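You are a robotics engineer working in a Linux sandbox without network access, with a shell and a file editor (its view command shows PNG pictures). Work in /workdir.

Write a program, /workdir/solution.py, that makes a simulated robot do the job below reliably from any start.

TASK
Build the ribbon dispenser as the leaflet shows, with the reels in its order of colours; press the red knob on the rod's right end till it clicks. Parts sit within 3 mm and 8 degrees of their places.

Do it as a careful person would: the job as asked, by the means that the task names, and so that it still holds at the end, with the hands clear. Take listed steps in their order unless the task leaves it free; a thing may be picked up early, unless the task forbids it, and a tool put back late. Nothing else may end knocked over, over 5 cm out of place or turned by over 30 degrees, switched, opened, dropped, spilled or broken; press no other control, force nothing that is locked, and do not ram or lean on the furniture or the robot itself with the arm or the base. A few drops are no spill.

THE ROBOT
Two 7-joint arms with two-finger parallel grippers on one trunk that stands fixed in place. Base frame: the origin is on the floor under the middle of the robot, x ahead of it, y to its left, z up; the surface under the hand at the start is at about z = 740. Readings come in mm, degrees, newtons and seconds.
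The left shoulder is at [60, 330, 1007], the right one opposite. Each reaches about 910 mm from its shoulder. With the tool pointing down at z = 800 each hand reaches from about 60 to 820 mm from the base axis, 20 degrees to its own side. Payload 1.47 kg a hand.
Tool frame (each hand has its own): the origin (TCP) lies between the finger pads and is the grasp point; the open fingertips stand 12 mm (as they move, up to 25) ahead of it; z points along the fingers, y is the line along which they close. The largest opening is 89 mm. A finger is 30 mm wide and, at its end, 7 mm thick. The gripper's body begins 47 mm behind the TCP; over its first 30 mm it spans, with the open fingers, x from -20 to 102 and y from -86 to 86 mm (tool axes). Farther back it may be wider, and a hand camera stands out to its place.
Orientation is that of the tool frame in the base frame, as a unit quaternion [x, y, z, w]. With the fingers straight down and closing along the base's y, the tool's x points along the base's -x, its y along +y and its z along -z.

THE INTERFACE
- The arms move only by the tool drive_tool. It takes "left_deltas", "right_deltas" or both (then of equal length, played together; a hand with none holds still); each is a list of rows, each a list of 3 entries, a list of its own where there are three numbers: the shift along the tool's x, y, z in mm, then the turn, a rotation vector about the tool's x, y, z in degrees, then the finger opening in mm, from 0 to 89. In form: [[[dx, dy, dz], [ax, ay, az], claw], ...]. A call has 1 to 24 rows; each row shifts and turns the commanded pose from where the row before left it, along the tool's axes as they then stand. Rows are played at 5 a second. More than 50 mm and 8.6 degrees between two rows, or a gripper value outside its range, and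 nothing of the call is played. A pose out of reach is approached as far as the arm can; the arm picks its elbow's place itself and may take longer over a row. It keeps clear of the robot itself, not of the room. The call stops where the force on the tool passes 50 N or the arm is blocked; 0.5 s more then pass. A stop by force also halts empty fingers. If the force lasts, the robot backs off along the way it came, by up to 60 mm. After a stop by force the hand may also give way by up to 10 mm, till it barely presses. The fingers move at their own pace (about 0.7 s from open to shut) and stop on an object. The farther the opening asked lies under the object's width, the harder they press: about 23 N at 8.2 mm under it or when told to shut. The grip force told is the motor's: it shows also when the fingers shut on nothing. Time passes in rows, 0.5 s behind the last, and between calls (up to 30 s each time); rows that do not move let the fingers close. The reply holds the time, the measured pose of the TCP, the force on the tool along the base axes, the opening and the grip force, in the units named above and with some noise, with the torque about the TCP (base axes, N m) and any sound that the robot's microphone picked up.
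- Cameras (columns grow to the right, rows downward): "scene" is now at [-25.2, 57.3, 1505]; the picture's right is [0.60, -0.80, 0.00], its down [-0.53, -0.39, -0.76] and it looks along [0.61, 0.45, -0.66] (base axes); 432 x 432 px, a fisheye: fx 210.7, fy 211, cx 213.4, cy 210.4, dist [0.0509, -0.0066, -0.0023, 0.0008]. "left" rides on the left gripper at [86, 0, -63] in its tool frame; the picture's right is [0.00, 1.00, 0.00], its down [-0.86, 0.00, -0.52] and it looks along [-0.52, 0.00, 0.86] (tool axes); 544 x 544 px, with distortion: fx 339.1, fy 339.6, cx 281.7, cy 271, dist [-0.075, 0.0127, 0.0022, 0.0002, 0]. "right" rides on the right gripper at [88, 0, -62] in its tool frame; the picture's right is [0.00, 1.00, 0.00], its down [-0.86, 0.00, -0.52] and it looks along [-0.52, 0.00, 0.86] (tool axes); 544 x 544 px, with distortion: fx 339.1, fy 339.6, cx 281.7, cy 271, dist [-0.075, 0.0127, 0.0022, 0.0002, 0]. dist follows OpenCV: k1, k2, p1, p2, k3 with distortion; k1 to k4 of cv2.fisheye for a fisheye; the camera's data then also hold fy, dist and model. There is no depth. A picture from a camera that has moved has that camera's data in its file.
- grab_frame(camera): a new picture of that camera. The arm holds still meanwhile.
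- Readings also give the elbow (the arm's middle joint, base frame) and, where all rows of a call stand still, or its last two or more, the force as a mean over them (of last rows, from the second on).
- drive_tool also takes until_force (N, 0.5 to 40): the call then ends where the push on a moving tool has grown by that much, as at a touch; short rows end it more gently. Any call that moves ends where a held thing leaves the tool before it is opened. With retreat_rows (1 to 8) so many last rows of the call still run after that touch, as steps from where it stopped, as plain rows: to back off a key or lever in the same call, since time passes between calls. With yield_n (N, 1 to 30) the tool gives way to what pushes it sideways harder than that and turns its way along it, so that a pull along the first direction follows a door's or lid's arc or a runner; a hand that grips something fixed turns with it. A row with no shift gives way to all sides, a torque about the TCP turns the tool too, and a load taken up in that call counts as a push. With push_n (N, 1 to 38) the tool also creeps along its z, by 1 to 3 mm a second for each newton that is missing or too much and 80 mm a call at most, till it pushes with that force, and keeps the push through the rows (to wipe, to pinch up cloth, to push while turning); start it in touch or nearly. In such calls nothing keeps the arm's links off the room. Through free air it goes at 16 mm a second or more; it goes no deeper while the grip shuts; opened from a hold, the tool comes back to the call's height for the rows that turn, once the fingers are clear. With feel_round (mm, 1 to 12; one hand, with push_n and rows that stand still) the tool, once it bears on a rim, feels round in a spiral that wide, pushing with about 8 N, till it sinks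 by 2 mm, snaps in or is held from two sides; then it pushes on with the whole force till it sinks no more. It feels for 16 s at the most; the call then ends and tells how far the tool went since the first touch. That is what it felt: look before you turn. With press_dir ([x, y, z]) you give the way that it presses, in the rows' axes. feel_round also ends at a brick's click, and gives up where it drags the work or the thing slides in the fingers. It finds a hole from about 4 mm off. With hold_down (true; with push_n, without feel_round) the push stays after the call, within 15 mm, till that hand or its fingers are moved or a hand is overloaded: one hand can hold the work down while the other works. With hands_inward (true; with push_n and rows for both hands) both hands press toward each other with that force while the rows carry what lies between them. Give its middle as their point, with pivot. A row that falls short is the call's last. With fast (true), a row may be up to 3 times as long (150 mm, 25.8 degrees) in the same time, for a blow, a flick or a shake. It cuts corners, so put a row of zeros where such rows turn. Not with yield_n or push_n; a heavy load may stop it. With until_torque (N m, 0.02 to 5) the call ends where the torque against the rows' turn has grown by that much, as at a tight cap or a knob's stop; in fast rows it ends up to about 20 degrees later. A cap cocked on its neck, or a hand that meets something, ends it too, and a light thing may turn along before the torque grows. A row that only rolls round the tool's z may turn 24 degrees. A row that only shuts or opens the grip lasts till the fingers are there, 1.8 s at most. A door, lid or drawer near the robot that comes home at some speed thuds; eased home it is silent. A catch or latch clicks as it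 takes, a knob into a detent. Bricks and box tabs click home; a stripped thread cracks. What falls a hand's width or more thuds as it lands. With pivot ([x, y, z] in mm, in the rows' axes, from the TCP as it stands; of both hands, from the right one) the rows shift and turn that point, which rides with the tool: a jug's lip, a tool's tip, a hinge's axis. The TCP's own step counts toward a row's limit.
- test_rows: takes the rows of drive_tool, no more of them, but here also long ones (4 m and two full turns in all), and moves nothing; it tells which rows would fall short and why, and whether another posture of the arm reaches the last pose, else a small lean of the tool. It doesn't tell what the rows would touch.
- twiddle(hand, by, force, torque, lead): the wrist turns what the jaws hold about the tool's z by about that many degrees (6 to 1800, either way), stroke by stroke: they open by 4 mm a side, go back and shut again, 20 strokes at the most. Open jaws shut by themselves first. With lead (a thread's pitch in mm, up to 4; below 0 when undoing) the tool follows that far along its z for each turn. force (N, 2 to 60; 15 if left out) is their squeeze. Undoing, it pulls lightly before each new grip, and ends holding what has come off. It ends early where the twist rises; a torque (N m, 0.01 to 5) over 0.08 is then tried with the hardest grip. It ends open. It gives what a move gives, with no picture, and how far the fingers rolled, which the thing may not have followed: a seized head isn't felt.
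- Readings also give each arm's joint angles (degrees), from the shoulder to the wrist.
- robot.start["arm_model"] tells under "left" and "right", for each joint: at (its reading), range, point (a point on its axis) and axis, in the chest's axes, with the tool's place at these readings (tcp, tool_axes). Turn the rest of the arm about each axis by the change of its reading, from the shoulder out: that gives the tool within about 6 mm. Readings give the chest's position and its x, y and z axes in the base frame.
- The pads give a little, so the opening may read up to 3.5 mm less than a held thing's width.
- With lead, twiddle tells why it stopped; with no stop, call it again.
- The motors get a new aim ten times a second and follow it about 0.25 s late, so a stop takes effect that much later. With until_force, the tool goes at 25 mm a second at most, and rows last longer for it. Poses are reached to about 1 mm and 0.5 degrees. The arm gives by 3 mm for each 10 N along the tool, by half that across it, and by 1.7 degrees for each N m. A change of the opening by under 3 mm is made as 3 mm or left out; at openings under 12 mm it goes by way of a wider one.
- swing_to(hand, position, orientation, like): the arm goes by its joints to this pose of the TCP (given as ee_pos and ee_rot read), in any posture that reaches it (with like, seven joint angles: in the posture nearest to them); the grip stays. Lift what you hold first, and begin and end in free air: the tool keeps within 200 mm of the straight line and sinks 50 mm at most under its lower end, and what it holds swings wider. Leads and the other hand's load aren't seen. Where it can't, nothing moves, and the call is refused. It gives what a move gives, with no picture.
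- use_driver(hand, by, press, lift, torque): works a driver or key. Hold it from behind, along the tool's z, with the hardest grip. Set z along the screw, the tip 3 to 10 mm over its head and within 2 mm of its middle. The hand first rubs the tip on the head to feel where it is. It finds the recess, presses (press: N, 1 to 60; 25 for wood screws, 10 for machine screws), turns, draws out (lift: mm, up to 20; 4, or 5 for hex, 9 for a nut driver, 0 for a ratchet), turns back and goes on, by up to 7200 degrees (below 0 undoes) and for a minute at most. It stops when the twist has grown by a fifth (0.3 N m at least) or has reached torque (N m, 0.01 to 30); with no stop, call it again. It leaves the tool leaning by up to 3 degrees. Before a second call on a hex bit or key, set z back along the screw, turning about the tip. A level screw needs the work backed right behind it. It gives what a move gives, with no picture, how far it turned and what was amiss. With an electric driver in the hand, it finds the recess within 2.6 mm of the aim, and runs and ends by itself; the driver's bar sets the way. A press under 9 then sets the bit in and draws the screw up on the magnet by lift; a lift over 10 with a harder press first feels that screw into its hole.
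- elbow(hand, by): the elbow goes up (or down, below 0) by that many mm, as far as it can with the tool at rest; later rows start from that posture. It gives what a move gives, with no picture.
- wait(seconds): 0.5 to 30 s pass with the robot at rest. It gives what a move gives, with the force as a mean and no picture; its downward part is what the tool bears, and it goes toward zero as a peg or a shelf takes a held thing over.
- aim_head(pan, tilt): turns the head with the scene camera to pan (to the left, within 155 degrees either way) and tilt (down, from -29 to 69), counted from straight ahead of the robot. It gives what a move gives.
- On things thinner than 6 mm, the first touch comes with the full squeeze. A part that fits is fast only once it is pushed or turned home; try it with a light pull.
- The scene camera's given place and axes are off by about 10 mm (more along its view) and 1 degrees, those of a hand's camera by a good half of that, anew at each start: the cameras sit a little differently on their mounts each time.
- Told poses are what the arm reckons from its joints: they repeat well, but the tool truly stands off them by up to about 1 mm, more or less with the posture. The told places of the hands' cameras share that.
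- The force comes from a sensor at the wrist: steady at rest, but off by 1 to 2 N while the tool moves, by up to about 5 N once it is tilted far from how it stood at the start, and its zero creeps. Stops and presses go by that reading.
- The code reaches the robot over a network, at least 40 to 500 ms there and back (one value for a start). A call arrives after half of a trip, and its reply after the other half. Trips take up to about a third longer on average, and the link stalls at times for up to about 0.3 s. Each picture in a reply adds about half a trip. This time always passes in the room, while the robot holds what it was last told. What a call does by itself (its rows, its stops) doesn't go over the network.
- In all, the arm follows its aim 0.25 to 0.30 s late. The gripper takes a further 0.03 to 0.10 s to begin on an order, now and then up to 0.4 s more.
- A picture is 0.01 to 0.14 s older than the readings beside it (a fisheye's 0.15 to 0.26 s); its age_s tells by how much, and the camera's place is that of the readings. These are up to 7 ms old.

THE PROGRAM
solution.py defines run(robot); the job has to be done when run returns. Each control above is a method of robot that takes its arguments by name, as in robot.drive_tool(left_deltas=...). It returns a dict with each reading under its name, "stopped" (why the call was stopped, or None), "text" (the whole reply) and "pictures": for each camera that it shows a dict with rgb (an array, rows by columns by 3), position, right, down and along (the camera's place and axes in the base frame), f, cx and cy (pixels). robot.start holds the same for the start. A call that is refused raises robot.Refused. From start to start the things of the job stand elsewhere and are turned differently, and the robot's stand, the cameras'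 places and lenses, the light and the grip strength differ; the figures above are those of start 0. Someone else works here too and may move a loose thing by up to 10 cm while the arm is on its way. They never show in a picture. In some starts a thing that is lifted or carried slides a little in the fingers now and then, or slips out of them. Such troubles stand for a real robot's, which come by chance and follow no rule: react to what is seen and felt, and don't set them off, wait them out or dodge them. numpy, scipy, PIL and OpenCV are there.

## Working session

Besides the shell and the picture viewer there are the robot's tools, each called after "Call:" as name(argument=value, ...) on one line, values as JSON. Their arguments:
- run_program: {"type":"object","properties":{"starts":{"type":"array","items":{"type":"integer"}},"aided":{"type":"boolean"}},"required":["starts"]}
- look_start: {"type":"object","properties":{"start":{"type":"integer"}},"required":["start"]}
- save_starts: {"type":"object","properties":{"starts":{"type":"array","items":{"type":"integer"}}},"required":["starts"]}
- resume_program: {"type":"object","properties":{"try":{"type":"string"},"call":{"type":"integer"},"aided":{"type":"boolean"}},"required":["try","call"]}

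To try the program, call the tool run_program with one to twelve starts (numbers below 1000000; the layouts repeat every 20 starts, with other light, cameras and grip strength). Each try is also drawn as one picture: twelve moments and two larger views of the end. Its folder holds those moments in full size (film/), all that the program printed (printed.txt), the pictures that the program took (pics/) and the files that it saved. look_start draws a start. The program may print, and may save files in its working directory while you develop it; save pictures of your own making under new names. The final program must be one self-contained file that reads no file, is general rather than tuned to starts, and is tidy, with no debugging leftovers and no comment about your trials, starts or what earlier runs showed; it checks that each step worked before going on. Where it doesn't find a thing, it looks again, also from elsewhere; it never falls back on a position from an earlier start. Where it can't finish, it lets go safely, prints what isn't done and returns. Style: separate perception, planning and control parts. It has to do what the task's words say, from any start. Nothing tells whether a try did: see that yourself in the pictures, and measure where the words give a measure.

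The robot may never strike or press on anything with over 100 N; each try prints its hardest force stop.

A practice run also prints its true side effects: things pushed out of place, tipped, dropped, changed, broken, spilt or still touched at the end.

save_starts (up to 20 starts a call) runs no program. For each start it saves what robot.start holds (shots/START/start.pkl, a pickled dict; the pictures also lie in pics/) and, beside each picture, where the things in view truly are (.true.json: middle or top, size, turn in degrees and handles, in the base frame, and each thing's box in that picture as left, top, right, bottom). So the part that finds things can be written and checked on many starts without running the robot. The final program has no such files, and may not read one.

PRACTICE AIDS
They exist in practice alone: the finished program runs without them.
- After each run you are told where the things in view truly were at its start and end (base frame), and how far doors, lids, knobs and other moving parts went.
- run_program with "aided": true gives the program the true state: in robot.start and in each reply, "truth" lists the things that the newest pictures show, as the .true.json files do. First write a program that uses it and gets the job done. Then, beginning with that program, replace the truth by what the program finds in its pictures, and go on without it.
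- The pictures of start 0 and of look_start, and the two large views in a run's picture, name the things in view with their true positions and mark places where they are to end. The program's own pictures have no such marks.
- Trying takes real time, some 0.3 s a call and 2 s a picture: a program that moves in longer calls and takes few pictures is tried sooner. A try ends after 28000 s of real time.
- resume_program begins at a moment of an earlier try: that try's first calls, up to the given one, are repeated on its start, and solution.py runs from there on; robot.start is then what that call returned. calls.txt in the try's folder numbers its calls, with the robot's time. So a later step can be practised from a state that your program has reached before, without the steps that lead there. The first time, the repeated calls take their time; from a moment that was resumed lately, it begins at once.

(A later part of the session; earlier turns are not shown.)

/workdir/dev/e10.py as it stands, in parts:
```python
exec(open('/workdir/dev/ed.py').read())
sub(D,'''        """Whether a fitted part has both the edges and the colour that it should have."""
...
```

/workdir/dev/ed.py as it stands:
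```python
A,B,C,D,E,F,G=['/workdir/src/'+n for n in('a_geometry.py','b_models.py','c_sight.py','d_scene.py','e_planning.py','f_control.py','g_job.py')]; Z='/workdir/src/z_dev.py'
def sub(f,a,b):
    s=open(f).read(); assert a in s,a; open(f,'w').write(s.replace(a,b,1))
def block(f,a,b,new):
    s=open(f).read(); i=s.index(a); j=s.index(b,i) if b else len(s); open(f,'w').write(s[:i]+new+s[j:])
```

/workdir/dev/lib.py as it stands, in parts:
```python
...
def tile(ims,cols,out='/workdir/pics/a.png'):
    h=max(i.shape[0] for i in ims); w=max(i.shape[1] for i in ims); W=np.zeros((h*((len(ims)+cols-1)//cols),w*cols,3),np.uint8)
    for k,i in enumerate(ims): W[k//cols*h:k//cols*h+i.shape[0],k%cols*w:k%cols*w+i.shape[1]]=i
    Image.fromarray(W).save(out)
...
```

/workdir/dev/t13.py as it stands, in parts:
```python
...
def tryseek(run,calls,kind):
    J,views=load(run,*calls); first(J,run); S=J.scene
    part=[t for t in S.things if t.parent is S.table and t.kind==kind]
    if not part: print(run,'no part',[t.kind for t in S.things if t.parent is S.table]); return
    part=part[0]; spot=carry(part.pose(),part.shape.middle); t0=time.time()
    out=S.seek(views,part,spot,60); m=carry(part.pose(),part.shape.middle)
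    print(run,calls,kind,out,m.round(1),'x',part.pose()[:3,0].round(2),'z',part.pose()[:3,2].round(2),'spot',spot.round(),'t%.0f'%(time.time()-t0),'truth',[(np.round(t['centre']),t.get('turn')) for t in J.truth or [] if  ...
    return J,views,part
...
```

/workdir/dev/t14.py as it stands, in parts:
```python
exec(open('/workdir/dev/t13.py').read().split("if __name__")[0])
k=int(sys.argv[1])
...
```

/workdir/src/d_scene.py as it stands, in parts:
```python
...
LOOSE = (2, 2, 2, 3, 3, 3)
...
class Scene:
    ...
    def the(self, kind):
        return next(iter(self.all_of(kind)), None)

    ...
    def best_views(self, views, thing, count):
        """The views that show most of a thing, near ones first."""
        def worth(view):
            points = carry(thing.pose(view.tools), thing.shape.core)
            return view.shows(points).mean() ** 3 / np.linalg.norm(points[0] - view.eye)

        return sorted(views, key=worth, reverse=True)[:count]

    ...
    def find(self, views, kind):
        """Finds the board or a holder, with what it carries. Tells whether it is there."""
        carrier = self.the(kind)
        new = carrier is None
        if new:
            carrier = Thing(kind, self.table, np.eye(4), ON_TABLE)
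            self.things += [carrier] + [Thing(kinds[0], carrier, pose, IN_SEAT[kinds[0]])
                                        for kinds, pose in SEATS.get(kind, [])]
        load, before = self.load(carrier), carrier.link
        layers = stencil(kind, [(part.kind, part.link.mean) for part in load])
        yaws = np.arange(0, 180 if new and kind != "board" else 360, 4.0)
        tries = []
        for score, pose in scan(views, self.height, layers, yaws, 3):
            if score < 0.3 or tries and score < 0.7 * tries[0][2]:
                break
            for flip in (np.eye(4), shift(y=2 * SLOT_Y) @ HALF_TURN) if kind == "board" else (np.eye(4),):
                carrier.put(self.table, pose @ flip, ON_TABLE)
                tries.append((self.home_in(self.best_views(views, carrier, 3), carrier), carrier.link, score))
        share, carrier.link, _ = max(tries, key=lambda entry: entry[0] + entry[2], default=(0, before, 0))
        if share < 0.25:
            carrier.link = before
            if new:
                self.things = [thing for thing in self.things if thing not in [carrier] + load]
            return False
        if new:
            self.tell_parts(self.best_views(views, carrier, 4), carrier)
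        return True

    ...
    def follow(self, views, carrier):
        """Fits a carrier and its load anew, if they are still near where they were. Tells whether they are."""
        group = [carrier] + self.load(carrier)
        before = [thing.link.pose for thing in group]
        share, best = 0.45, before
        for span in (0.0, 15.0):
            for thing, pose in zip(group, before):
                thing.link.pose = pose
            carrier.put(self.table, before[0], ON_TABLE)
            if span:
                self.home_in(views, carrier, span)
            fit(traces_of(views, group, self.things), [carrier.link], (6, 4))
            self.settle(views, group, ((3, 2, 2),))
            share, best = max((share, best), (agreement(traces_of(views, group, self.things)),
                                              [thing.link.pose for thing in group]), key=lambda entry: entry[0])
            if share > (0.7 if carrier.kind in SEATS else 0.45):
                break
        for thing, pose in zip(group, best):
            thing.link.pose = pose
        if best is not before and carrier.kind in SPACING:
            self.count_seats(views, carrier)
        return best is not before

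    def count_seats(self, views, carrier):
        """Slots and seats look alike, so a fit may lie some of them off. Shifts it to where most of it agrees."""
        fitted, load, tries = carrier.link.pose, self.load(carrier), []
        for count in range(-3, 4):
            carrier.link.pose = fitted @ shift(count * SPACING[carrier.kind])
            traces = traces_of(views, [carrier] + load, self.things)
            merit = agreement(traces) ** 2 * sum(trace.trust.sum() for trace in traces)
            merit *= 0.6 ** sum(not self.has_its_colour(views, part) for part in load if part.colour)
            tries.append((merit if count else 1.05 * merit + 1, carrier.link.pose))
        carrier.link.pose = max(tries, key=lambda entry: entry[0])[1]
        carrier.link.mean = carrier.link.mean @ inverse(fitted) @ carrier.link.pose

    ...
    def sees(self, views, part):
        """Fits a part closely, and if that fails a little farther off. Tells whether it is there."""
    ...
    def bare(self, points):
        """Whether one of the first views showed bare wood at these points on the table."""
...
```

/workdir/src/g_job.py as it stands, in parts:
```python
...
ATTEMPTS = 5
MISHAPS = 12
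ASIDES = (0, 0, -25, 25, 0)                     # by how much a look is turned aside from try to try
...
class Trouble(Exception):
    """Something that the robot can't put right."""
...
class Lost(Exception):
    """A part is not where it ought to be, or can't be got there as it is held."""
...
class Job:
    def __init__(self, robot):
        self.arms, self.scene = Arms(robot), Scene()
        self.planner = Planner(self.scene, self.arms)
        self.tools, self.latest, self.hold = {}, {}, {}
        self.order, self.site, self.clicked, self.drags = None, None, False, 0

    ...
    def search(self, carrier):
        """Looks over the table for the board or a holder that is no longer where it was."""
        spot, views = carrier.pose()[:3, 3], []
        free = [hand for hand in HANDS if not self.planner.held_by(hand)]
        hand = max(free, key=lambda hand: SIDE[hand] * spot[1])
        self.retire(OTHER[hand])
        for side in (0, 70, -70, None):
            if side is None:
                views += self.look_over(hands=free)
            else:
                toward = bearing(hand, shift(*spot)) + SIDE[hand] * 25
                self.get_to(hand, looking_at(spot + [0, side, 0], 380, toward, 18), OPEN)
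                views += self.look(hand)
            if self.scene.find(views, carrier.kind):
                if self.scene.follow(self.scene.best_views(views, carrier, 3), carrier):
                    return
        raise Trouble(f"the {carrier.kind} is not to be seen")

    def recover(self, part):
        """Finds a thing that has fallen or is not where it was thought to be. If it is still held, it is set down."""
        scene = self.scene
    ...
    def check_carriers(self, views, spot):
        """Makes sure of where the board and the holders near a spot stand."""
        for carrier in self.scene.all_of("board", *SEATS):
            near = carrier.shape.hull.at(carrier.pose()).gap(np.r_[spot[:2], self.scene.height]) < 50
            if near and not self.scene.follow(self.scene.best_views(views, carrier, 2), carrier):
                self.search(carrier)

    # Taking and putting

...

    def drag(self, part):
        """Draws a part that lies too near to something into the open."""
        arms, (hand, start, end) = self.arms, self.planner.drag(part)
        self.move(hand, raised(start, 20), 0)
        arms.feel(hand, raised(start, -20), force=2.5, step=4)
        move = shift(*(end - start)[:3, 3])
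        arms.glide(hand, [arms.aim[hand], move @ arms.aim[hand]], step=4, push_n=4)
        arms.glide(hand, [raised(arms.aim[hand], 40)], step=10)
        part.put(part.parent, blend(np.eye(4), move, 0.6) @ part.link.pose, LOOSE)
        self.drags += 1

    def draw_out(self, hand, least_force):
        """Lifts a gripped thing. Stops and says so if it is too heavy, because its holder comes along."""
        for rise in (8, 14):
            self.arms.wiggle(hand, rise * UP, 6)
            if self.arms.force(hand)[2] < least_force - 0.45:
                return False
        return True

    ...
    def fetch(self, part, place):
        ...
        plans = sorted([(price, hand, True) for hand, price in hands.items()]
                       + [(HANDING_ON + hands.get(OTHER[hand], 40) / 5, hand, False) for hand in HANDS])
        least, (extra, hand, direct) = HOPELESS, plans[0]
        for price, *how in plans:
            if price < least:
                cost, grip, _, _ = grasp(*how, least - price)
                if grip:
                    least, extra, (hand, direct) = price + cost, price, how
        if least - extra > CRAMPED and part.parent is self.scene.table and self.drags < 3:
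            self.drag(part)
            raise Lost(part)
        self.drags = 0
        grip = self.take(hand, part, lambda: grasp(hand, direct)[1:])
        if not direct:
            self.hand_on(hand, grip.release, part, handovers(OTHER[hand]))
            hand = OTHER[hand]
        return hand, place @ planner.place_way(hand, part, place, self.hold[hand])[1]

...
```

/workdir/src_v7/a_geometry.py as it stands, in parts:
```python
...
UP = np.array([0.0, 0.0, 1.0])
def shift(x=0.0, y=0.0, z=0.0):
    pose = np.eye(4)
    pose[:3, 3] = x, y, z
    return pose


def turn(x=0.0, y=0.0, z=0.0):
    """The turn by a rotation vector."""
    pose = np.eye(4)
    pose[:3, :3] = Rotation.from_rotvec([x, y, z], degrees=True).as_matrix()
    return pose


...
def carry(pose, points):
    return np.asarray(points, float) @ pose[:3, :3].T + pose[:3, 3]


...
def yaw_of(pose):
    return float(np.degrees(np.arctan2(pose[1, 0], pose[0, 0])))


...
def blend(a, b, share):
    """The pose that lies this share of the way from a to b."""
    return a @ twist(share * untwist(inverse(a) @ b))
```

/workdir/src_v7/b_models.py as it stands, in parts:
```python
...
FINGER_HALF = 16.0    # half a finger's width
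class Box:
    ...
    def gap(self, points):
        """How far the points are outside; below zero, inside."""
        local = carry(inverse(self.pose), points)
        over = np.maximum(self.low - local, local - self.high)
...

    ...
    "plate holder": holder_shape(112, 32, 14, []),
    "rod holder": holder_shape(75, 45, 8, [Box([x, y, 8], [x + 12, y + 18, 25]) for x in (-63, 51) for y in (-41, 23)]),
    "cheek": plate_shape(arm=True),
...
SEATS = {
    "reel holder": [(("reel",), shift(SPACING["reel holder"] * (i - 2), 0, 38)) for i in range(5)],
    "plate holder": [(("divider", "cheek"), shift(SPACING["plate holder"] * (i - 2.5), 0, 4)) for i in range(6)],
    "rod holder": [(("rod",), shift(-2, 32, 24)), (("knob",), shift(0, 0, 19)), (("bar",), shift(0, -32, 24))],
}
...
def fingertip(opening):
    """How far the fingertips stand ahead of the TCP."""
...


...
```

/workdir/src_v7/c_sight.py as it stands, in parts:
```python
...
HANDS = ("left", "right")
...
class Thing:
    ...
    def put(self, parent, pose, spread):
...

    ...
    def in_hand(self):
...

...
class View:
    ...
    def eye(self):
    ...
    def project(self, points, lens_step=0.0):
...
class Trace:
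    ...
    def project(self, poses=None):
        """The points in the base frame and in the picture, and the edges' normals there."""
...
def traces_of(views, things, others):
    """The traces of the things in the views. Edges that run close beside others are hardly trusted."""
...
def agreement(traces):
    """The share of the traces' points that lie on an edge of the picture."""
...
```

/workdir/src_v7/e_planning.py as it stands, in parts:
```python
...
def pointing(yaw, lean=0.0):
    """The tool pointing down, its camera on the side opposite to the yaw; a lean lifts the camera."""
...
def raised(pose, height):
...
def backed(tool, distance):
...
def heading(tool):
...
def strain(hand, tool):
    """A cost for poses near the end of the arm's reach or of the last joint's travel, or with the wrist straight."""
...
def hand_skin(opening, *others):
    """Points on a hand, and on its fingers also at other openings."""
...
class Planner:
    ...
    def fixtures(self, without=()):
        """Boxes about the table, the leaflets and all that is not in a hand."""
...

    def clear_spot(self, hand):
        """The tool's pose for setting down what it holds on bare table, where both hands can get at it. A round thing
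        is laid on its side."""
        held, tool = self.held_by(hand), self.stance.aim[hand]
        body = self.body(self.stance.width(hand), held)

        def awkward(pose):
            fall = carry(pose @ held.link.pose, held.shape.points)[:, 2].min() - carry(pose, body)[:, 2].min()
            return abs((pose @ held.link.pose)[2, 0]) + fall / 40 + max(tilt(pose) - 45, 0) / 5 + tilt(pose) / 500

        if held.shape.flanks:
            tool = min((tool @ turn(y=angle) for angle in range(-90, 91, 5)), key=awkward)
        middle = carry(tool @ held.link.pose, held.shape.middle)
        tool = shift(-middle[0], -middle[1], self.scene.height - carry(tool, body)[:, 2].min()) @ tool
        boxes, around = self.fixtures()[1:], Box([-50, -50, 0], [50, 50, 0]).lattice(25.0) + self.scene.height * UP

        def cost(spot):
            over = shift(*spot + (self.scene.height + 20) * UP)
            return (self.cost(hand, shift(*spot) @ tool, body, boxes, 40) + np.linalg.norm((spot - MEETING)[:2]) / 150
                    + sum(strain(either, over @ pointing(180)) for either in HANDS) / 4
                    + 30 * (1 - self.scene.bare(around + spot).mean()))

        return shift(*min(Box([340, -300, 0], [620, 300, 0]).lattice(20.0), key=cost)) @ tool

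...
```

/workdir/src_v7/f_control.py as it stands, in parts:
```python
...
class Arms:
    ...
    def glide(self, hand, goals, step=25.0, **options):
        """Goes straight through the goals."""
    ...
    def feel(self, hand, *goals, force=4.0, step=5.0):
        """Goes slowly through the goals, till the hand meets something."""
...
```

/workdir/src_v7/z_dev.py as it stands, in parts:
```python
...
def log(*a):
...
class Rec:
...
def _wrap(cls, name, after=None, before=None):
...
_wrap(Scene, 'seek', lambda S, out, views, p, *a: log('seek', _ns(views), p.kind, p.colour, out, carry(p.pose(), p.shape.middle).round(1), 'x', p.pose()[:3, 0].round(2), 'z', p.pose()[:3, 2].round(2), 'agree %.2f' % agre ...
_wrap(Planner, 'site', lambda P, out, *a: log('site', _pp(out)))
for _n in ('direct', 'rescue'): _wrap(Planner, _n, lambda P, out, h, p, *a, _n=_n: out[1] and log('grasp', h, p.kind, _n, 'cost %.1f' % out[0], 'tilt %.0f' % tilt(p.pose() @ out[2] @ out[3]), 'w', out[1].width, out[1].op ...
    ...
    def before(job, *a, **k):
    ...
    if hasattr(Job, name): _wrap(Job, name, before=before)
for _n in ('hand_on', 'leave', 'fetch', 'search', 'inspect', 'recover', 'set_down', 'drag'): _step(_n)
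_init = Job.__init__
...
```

```bash
cd /workdir && python3 - <<'EOF'
exec(open('/workdir/dev/ed.py').read())
sub(D,'''        yaws = np.arange(0, 180 if new and kind != "board" else 360, 4.0)
''','''        yaws = yaw_of(before.pose) + np.arange(-90, 270 if kind == "board" else 90, 4.0)
''')
sub(D,'''            share, best = max((share, best), (agreement(traces_of(views, group, self.things)),
                                              [thing.link.pose for thing in group]), key=lambda entry: entry[0])
''','''            accord = self.accord(views, carrier)
            if accord > share:
                share, best = accord, [thing.link.pose for thing in group]
''')
sub(D,'''    def count_seats(self, views, carrier):''','''    def accord(self, views, carrier):
        """How well a carrier and its load agree with the views. One part may be missing from a holder."""
        load = self.load(carrier)
        traces = traces_of(views, [carrier] + load, self.things)
        rests = [[trace for trace in traces if trace.thing is not part] for part in load if carrier.kind in SEATS]
        return max([agreement(traces)] + [agreement(rest) - 0.08 for rest in rests])

    def count_seats(self, views, carrier):''')
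block(E,'    def drag(self, part):','    def clear_spot(self, hand):','''    def shove(self, part):
        """The hand and its two poses for wiping a part into the open. The shut fingers are set down behind it, or
        where there is no room for that, on it."""
        pose, boxes, best = part.pose(), self.fixtures([part])[1:], (np.inf, None, None, None)
        points, middle = carry(pose, part.shape.points), carry(pose, part.shape.core.mean(axis=0))

        def room(move):
            gaps = np.min([box.gap(points + move) for box in boxes], axis=0)
            return gaps.min(), np.minimum(gaps, 40).mean()

        def cluttered(move):
            return 10 * (not self.scene.bare((middle + move)[None] * [1, 1, 0] + self.scene.height * UP)[0])

        for yaw, length in itertools.product(range(0, 360, 20), (25, 45, 65, 90)):
            way, across = turn(z=yaw)[:3, :2].T
            squeeze = min(room(0)[0], 0) - min(room(way * length * share)[0] for share in (0.25, 0.5, 0.75, 1))
            price = 2 * max(squeeze, 0) + room(0)[1] - room(way * length)[1] + length / 60 + cluttered(way * length)
            lane = points[np.abs((points - middle) @ across) < FINGER_HALF + 2]
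            back = ((middle - lane) @ way).max(initial=0) + FINGER_HALF + 2
            starts = [(cluttered(-back * way) / 2 + 3 * (spin % 180 == 0), spin, back, points[:, 2].min() + 2)
                      for spin in range(0, 360, 90)] + [(14, spin, 0, points[:, 2].max()) for spin in range(0, 360, 45)]
            for hand, (extra, spin, back, height) in itertools.product(HANDS, starts):
                if price + extra < best[0]:
                    start = backed(shift(*(middle - back * way)[:2], height) @ pointing(yaw + spin), fingertip(0))
                    end = shift(*way * (length + 8)) @ start
                    cost = price + extra + sum(self.cost(hand, blend(start, end, share), hand_skin(0), boxes, 5.0)
                                               for share in (0, 0.33, 0.67, 1))
                    best = min(best, (cost, hand, start, end), key=lambda option: option[0])
        return best[1:]

''')
block(G,'    def drag(self, part):','    def draw_out(self','''    def shove(self, part):
        """Wipes a part that lies too near to something into the open."""
        arms, (hand, start, end) = self.arms, self.planner.shove(part)
        self.move(hand, raised(start, 25), 0)
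        arms.feel(hand, raised(start, -20), force=2.5, step=4)
        move = shift(*(end - start)[:3, 3])
        arms.glide(hand, [arms.aim[hand], move @ arms.aim[hand]], step=5, push_n=3)
        arms.glide(hand, [raised(arms.aim[hand], 40)], step=10)
        part.put(part.parent, blend(np.eye(4), move, 0.7) @ part.link.pose, LOOSE)
        self.shoves += 1

''')
sub(G,'''self.drags < 3:
            self.drag(part)
            raise Lost(part)
        self.drags = 0''','''self.shoves < 5:
            self.shove(part)
            raise Lost(part)
        self.shoves = 0''')
sub(G,'self.clicked, self.drags = None','self.clicked, self.shoves = None')
sub(G,'MISHAPS = 12','MISHAPS = 25')
sub(G,'''        """Looks over the table for the board or a holder that is no longer where it was."""''','''        """Looks over the table for the board or a holder that is no longer where it was. Tells whether it is found."""''')
sub(G,'''                if self.scene.follow(self.scene.best_views(views, carrier, 3), carrier):
                    return
        raise Trouble(f"the {carrier.kind} is not to be seen")
''','''                if self.scene.follow(self.scene.best_views(views, carrier, 3), carrier):
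                    return True
        if carrier is self.board:
            raise Trouble("the board is not to be seen")
        return False
''')
sub(G,'''                self.search(carrier)
                return False
            if part.in_hand() and first:''','''                if self.search(carrier):
                    return False
                raise Lost(part)
            if part.in_hand() and first:''')
sub(Z,"'set_down', 'drag')","'set_down', 'shove')")
sub(Z,"_wrap(Planner, 'site',","_wrap(Planner, 'shove', lambda P, out, p: log('shove', out[0], 'from', out[1][:3, 3].round(), 'to', out[2][:3, 3].round(), 'heading %.0f' % heading(out[1])))\n_wrap(Planner, 'site',")
EOF
grep -n "drag" src/*.py; cat > dev/t20.py <<'EOF'
exec(open('/workdir/dev/t13.py').read())
ims=[]
for run,calls in (('029_start101',(107,110,114,117)),('029_start101',(164,167,172,175)),('029_start101',(240,243,248,251)),('029_start90',(186,190,195,198)),('029_start90',(207,210,214,217)),('029_start90',(228,231,236,239))):
    J,views,part=tryseek(run,calls,'divider'); t0=time.time()
    hand,a,b=J.planner.shove(part); print('  ',hand,a[:3,3].round(),b[:3,3].round(),'heading %.0f'%heading(a),'%.1f s'%(time.time()-t0))
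    v=views[0]; im=cv2.resize(v.rgb,None,fx=2,fy=2)
    for T,c in ((a,(0,255,0)),(b,(255,0,255))):
        z=fingertip(0); q=v.project(carry(T,np.array([[-16,-7.5,z],[16,-7.5,z],[16,7.5,z],[-16,7.5,z]])))*2
        cv2.polylines(im,[q.astype(np.int32)],True,c,2)
    p=np.clip(v.project(part.pose()[None,:3,3])[0]*2,300,788).astype(int); ims.append(im[p[1]-300:p[1]+300,p[0]-300:p[0]+300])
tile(ims,3)
J,views=load('029_start101',566); S=J.scene; print(S.follow(views,S.the('rod holder')),S.the('rod holder').pose()[:3,3],S.sees(views,S.the('rod')))
J,views=load('029_start101',572); S=J.scene; print(S.find(views,'rod holder'),yaw_of(S.the('rod holder').pose()))
EOF
OMP_NUM_THREADS=1 python3 dev/t20.py
```

```text
029_start101 (107, 110, 114, 117) divider True [458.5  64.2 748.3] x [ 0.19 -0.09  0.98] z [-0.89  0.4   0.21] spot [531.  99. 767.] t5 truth [(array([459.,  64., 748.]), None)]
   left [456. 104. 766.] [473.   7. 766.] heading -170 12.8 s
029_start101 (164, 167, 172, 175) divider True [462.3  55.3 748.2] x [ 0.18 -0.1   0.98] z [-0.84  0.5   0.2 ] spot [469.  18. 767.] t4 truth [(array([463.,  55., 748.]), None)]
   left [460.  96. 766.] [477.  -1. 766.] heading -170 11.3 s
029_start101 (240, 243, 248, 251) divider True [470.2  31.1 742.7] x [ 0. -0.  1.] z [-0.8  0.6  0. ] spot [469.  17. 767.] t4 truth [(array([471.,  31., 743.]), None)]
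   left [467.  73. 766.] [480.   1. 766.] heading -170 17.2 s
029_start90 (186, 190, 195, 198) divider True [597.6 -11.4 749.7] x [-0.15  0.43 -0.89] z [-0.84 -0.53 -0.12] spot [624.  33. 767.] t4 truth [(array([594., 121., 771.]), None), (array([598., -11., 750.]), None)]
   left [603.  -8. 789.] [510.  25. 789.] heading 115 8.2 s
029_start90 (207, 210, 214, 217) divider True [610.5 -13.4 748.4] x [ 0.12 -0.33  0.94] z [-0.81 -0.57 -0.1 ] spot [637. -11. 767.] t4 truth [(array([610., -14., 749.]), None)]
   right [615. -10. 785.] [668. -10. 785.] heading 90 8.6 s
029_start90 (228, 231, 236, 239) divider True [619.8 -16.  742.4] x [ 0.01  0.   -1.  ] z [-0.82 -0.58 -0.01] spot [638. -13. 767.] t5 truth [(array([620., -16., 743.]), None)]
   right [625. -13. 770.] [656.  -2. 770.] heading -70 8.8 s
True [385.87  89.61 739.85] False
True -76.24003190143407
```

View /workdir/pics/a.png

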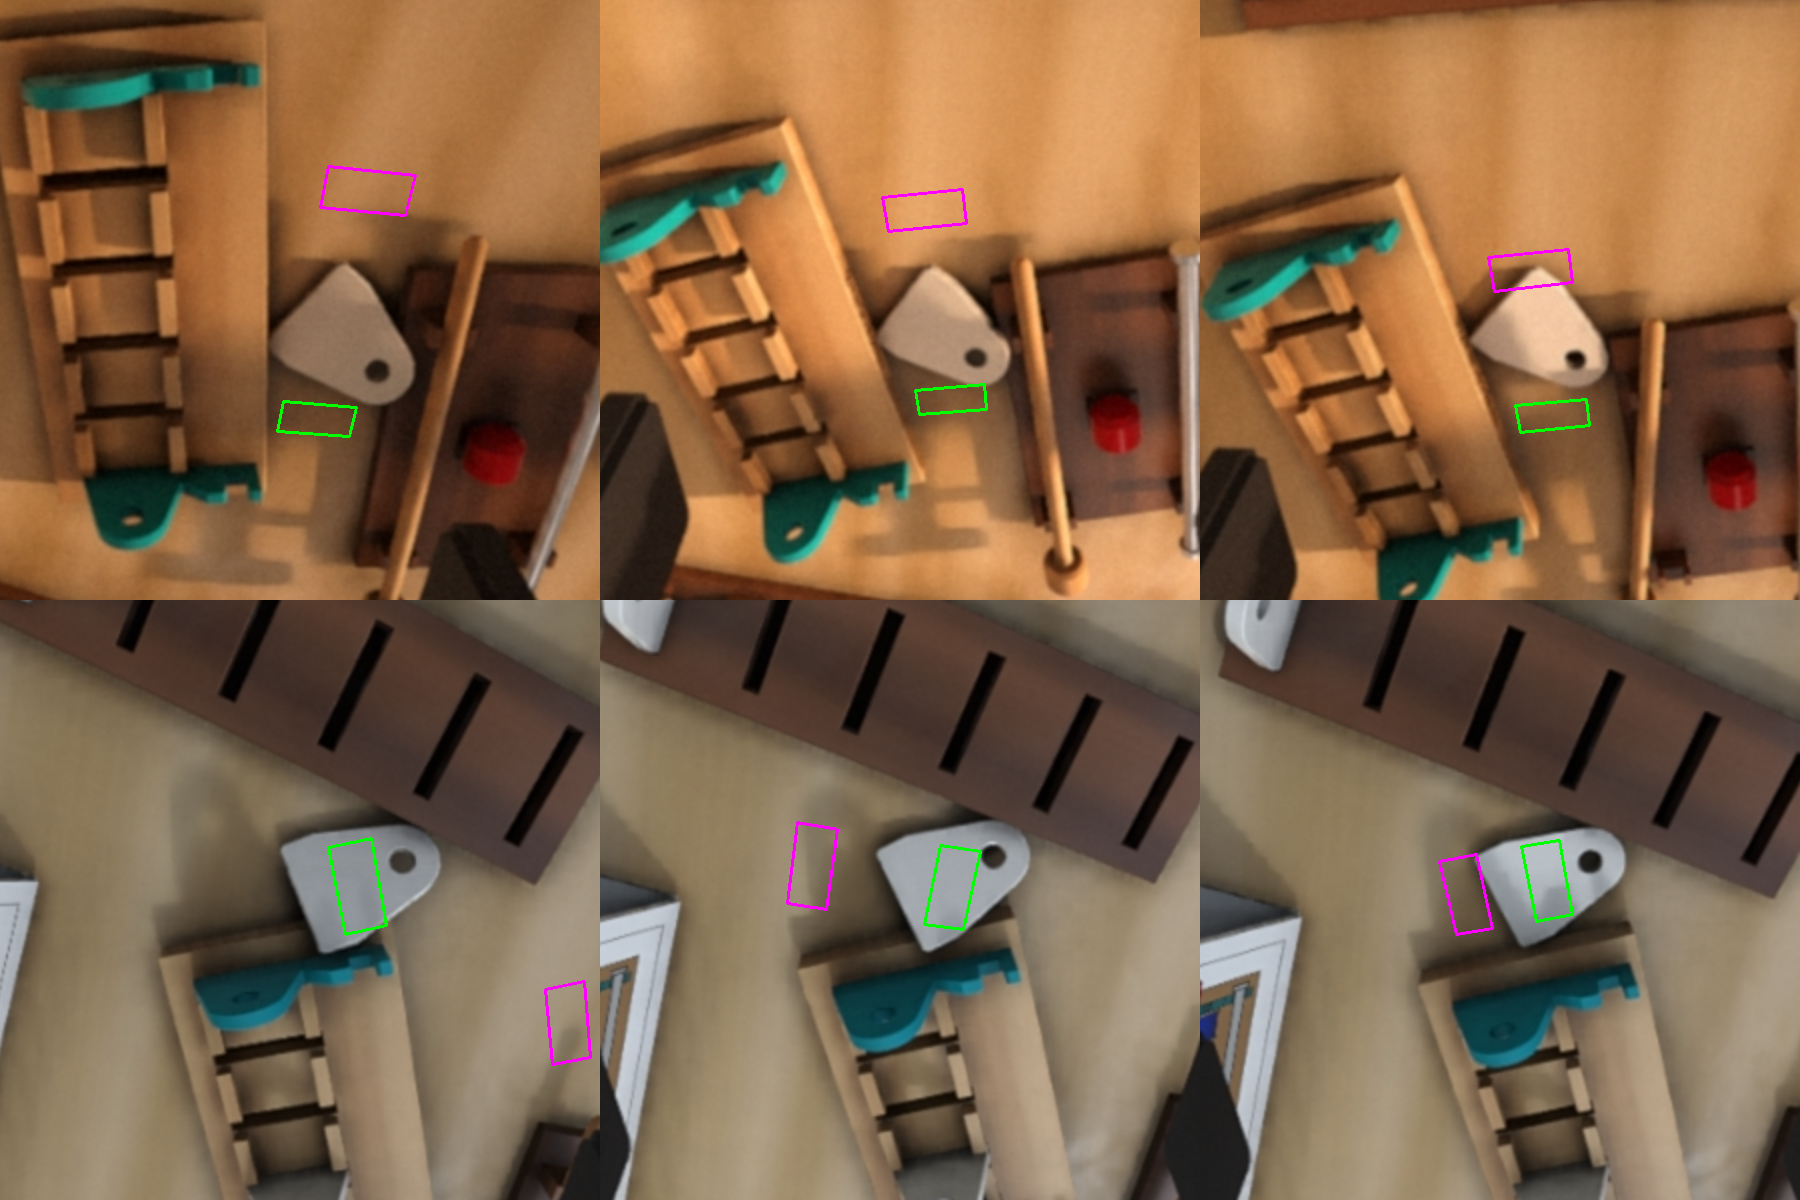

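```bash
cd /workdir && python3 - <<'EOF'
exec(open('/workdir/dev/ed.py').read())
block(E,'    def shove(self, part):','    def clear_spot(self, hand):','''    def strokes(self, part, boxes):
        """Costs, first poses and moves of the shut fingers for wiping a part away from the boxes. They are set down
        behind the part, or at a higher cost on it."""
        points, middle = carry(part.pose(), part.shape.points), carry(part.pose(), part.shape.core.mean(axis=0))

        def cluttered(move):
            return 10 * (not self.scene.bare((middle + move)[None] * [1, 1, 0] + self.scene.height * UP)[0])

        for yaw in range(0, 360, 10):
            way, across = turn(z=yaw)[:3, :2].T
            back = ((middle - points) @ way).max() + FINGER_HALF
            starts = [(cluttered(-back * way) / 2 + abs(aside) / 4 + 3 * (spin % 180 == 0), spin,
                       np.r_[(middle - back * way + aside * across)[:2], points[:, 2].min() + 2])
                      for spin in range(0, 360, 90) for aside in (0, -6, 6, -12, 12)]
            starts += [(14, spin, np.r_[middle[:2], points[:, 2].max()]) for spin in range(0, 360, 45)]
            lengths = np.array([0, 12, 25, 45, 65, 90])
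            gaps = np.min([box.gap(points + lengths[:, None, None] * way) for box in boxes], axis=0)
            squeezes = np.maximum(min(gaps[0].min(), 0) - np.minimum.accumulate(gaps.min(axis=1)), 0)
            prices = 2 * squeezes + 40 - np.minimum(gaps, 40).mean(axis=1) + lengths / 60
            for length, price in zip(lengths[2:], prices[2:] + [cluttered(way * length) for length in lengths[2:]]):
                for extra, spin, tip in starts:
                    yield price + extra, backed(shift(*tip) @ pointing(yaw + spin), fingertip(0)), way * (length + 8)

    def shove(self, part):
        """The hand, its first pose and its move for wiping a part into the open."""
        boxes, best = self.fixtures([part])[1:], (np.inf, None, None, None)
        for price, start, move in sorted(self.strokes(part, boxes), key=lambda option: option[0]):
            for hand in HANDS:
                cost = price + strain(hand, start)
                for share in (0, 1, 0.33, 0.67):
                    if cost < best[0]:
                        cost += self.cost(hand, shift(*move * share) @ start, hand_skin(0), boxes, 5.0)
                best = min(best, (cost, hand, start, move), key=lambda option: option[0])
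            if price > best[0]:
                break
        return best[1:]

''')
block(G,'    def shove(self, part):','    def draw_out(self','''    def shove(self, part):
        """Wipes a part that lies too near to something into the open."""
        arms, (hand, start, move) = self.arms, self.planner.shove(part)
        self.move(hand, raised(start, 25), 0)
        arms.feel(hand, raised(start, -20), force=2.5, step=4)
        arms.glide(hand, [arms.aim[hand], shift(*move) @ arms.aim[hand]], step=5, push_n=3)
        arms.glide(hand, [raised(arms.aim[hand], 40)], step=10)
        part.put(part.parent, shift(*0.7 * move) @ part.link.pose, LOOSE)
        self.shoves += 1

''')
sub(Z,"'to', out[2][:3, 3].round()","'by', out[2].round()")
EOF
sed -i 's/hand,a,b=J.planner.shove(part);/hand,a,m=J.planner.shove(part); b=shift(*m)@a;/' dev/t20.py; OMP_NUM_THREADS=1 python3 dev/t20.py | grep -v divider
```

```text
   left [457. 102. 766.] [474.   5. 766.] heading -170 8.9 s
   left [460.  94. 766.] [477.  -3. 766.] heading -170 8.7 s
   left [467.  71. 766.] [480.  -1. 766.] heading -170 8.8 s
   left [603.  -8. 789.] [506.   9. 789.] heading 170 16.2 s
   right [570. -14. 766.] [667. -31. 766.] heading 170 16.8 s
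   right [580. -17. 766.] [676. -34. 766.] heading 170 15.6 s
True [385.87  89.61 739.85] False
True -76.24003190143407
```

View /workdir/pics/a.png

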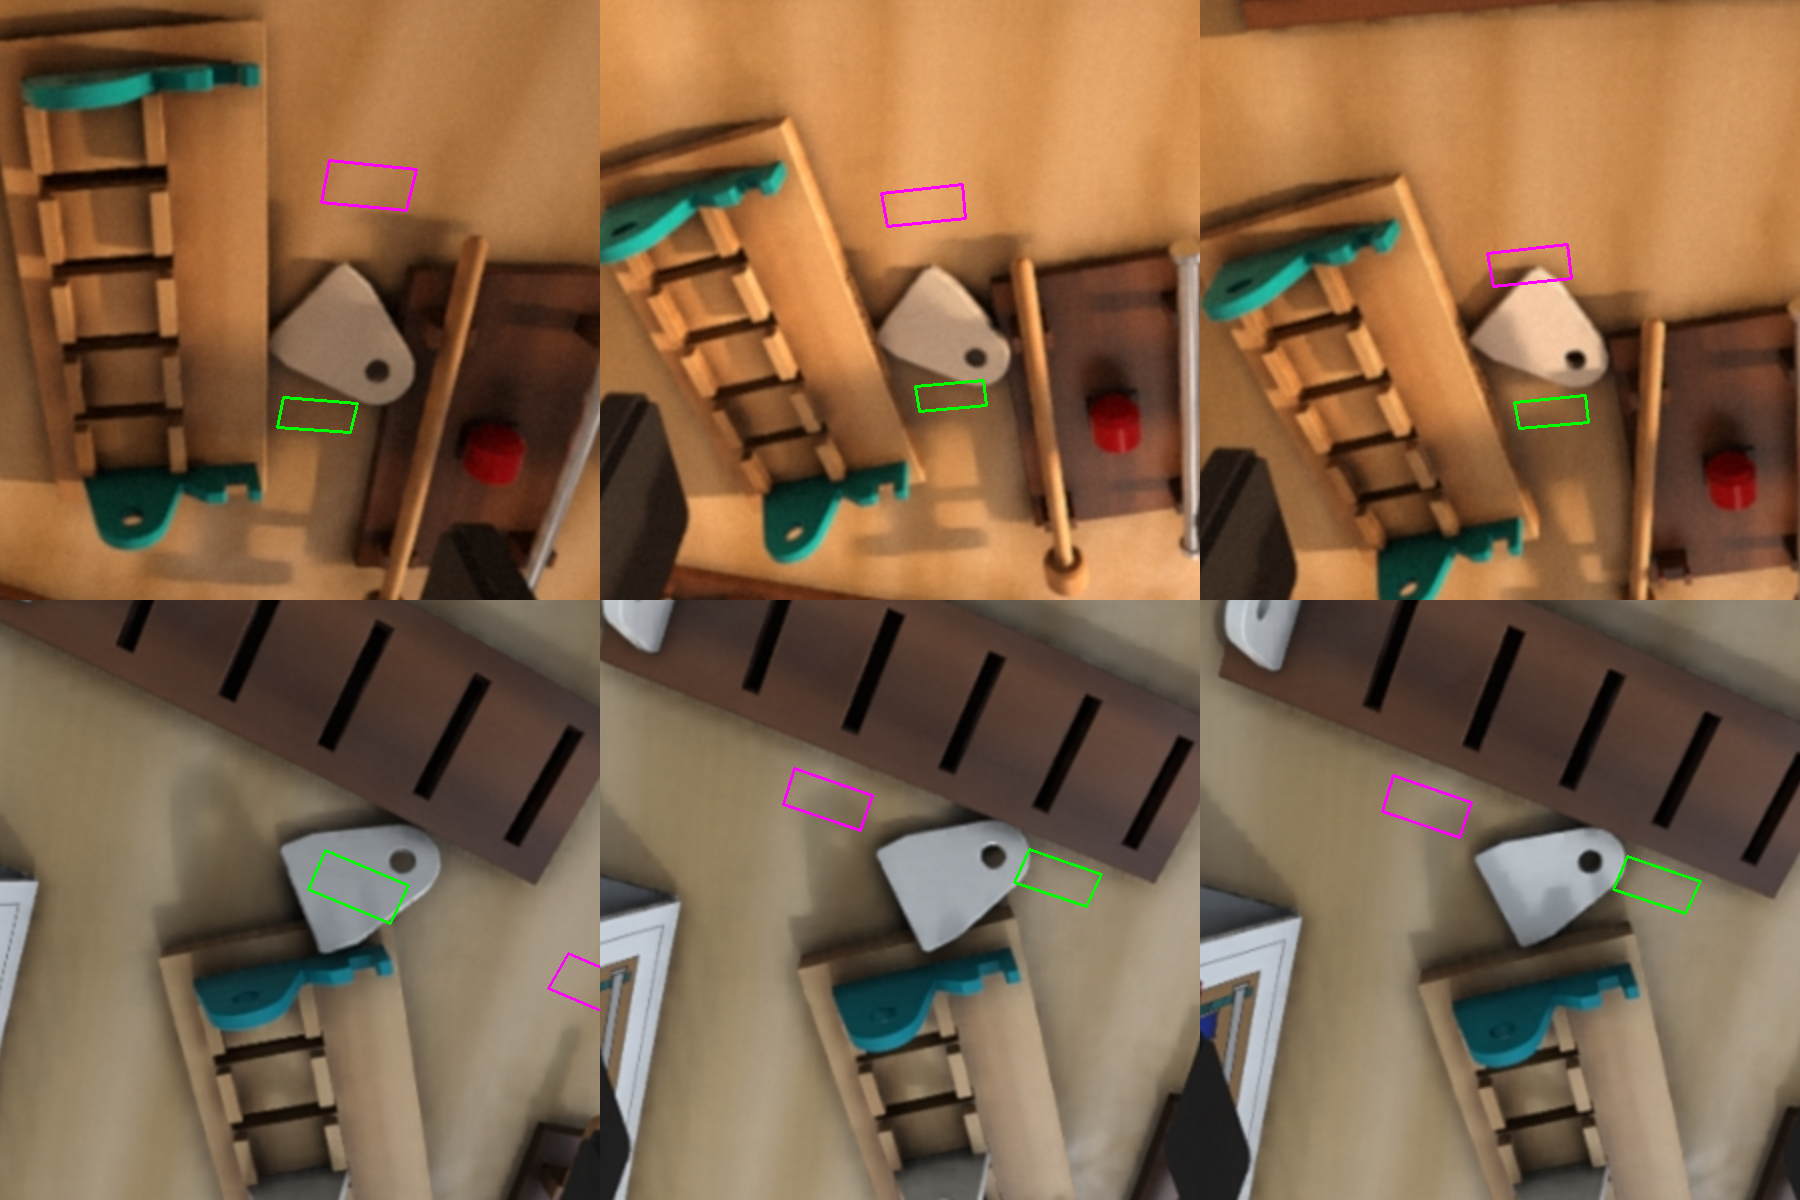

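```bash
cd /workdir && ls src && wc -l src/* && cat src/a*.py
```

```text
a_geometry.py
b_models.py
c_sight.py
d_scene.py
e_planning.py
f_control.py
g_job.py
z_dev.py
   107 src/a_geometry.py
   278 src/b_models.py
   289 src/c_sight.py
   576 src/d_scene.py
   496 src/e_planning.py
   159 src/f_control.py
   656 src/g_job.py
   118 src/z_dev.py
  2679 total
"""Builds the ribbon dispenser with two arms.

Parts: geometry, models, perception, planning, control, and the job itself.
Lengths are in mm, angles in degrees, poses are 4 x 4 matrices in the base frame.
"""
import contextlib
import copy
import functools
import itertools

import cv2
import numpy as np
from scipy.spatial import cKDTree
from scipy.spatial.transform import Rotation

# ---------------------------------------------------------------------------
# Geometry
# ---------------------------------------------------------------------------

UP = np.array([0.0, 0.0, 1.0])


def shift(x=0.0, y=0.0, z=0.0):
    pose = np.eye(4)
    pose[:3, 3] = x, y, z
    return pose


def turn(x=0.0, y=0.0, z=0.0):
    """The turn by a rotation vector."""
    pose = np.eye(4)
    pose[:3, :3] = Rotation.from_rotvec([x, y, z], degrees=True).as_matrix()
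    return pose


def twist(six):
    return shift(*six[:3]) @ turn(*six[3:6])


def twists(sixes):
    poses = np.tile(np.eye(4), (len(sixes), 1, 1))
    poses[:, :3, :3], poses[:, :3, 3] = Rotation.from_rotvec(sixes[:, 3:], degrees=True).as_matrix(), sixes[:, :3]
    return poses


def untwist(pose):
    return np.r_[pose[:3, 3], Rotation.from_matrix(pose[:3, :3]).as_rotvec(degrees=True)]


def frame(origin, x, z):
    """The pose with this z axis and an x axis as near to the given one as can be."""
    z = unit(z)
    y = unit(np.cross(z, x))
    pose = shift(*origin)
    pose[:3, :3] = np.column_stack([np.cross(y, z), y, z])
    return pose


def inverse(pose):
    out = np.eye(4)
    out[:3, :3] = pose[:3, :3].T
    out[:3, 3] = -pose[:3, :3].T @ pose[:3, 3]
    return out


def carry(pose, points):
    return np.asarray(points, float) @ pose[:3, :3].T + pose[:3, 3]


def carry_all(poses, points):
    return points @ np.swapaxes(poses[..., :3, :3], -1, -2) + poses[..., None, :3, 3]


def rolled(poses, toward):
    """The poses turned about their x axes, till their z axes point as nearly as they can this way."""
    out = poses.copy()
    out[..., :3, 1] = unit(np.cross(toward + 1e-6, poses[..., :3, 0]))
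    out[..., :3, 2] = np.cross(poses[..., :3, 0], out[..., :3, 1])
    return out


def unit(vector):
    vector = np.asarray(vector, float)
    return vector / np.maximum(np.linalg.norm(vector, axis=-1, keepdims=True), 1e-12)


def wrap(angle):
    return (angle + 180.0) % 360.0 - 180.0


def yaw_of(pose):
    return float(np.degrees(np.arctan2(pose[1, 0], pose[0, 0])))


def angle_between(a, b):
    return float(np.degrees(np.arccos(np.clip(unit(a) @ unit(b), -1.0, 1.0))))


def apart(a, b):
    """Distance and angle between two poses."""
    six = untwist(inverse(a) @ b)
    return float(np.linalg.norm(six[:3])), float(np.linalg.norm(six[3:]))


def blend(a, b, share):
    """The pose that lies this share of the way from a to b."""
    return a @ twist(share * untwist(inverse(a) @ b))
```

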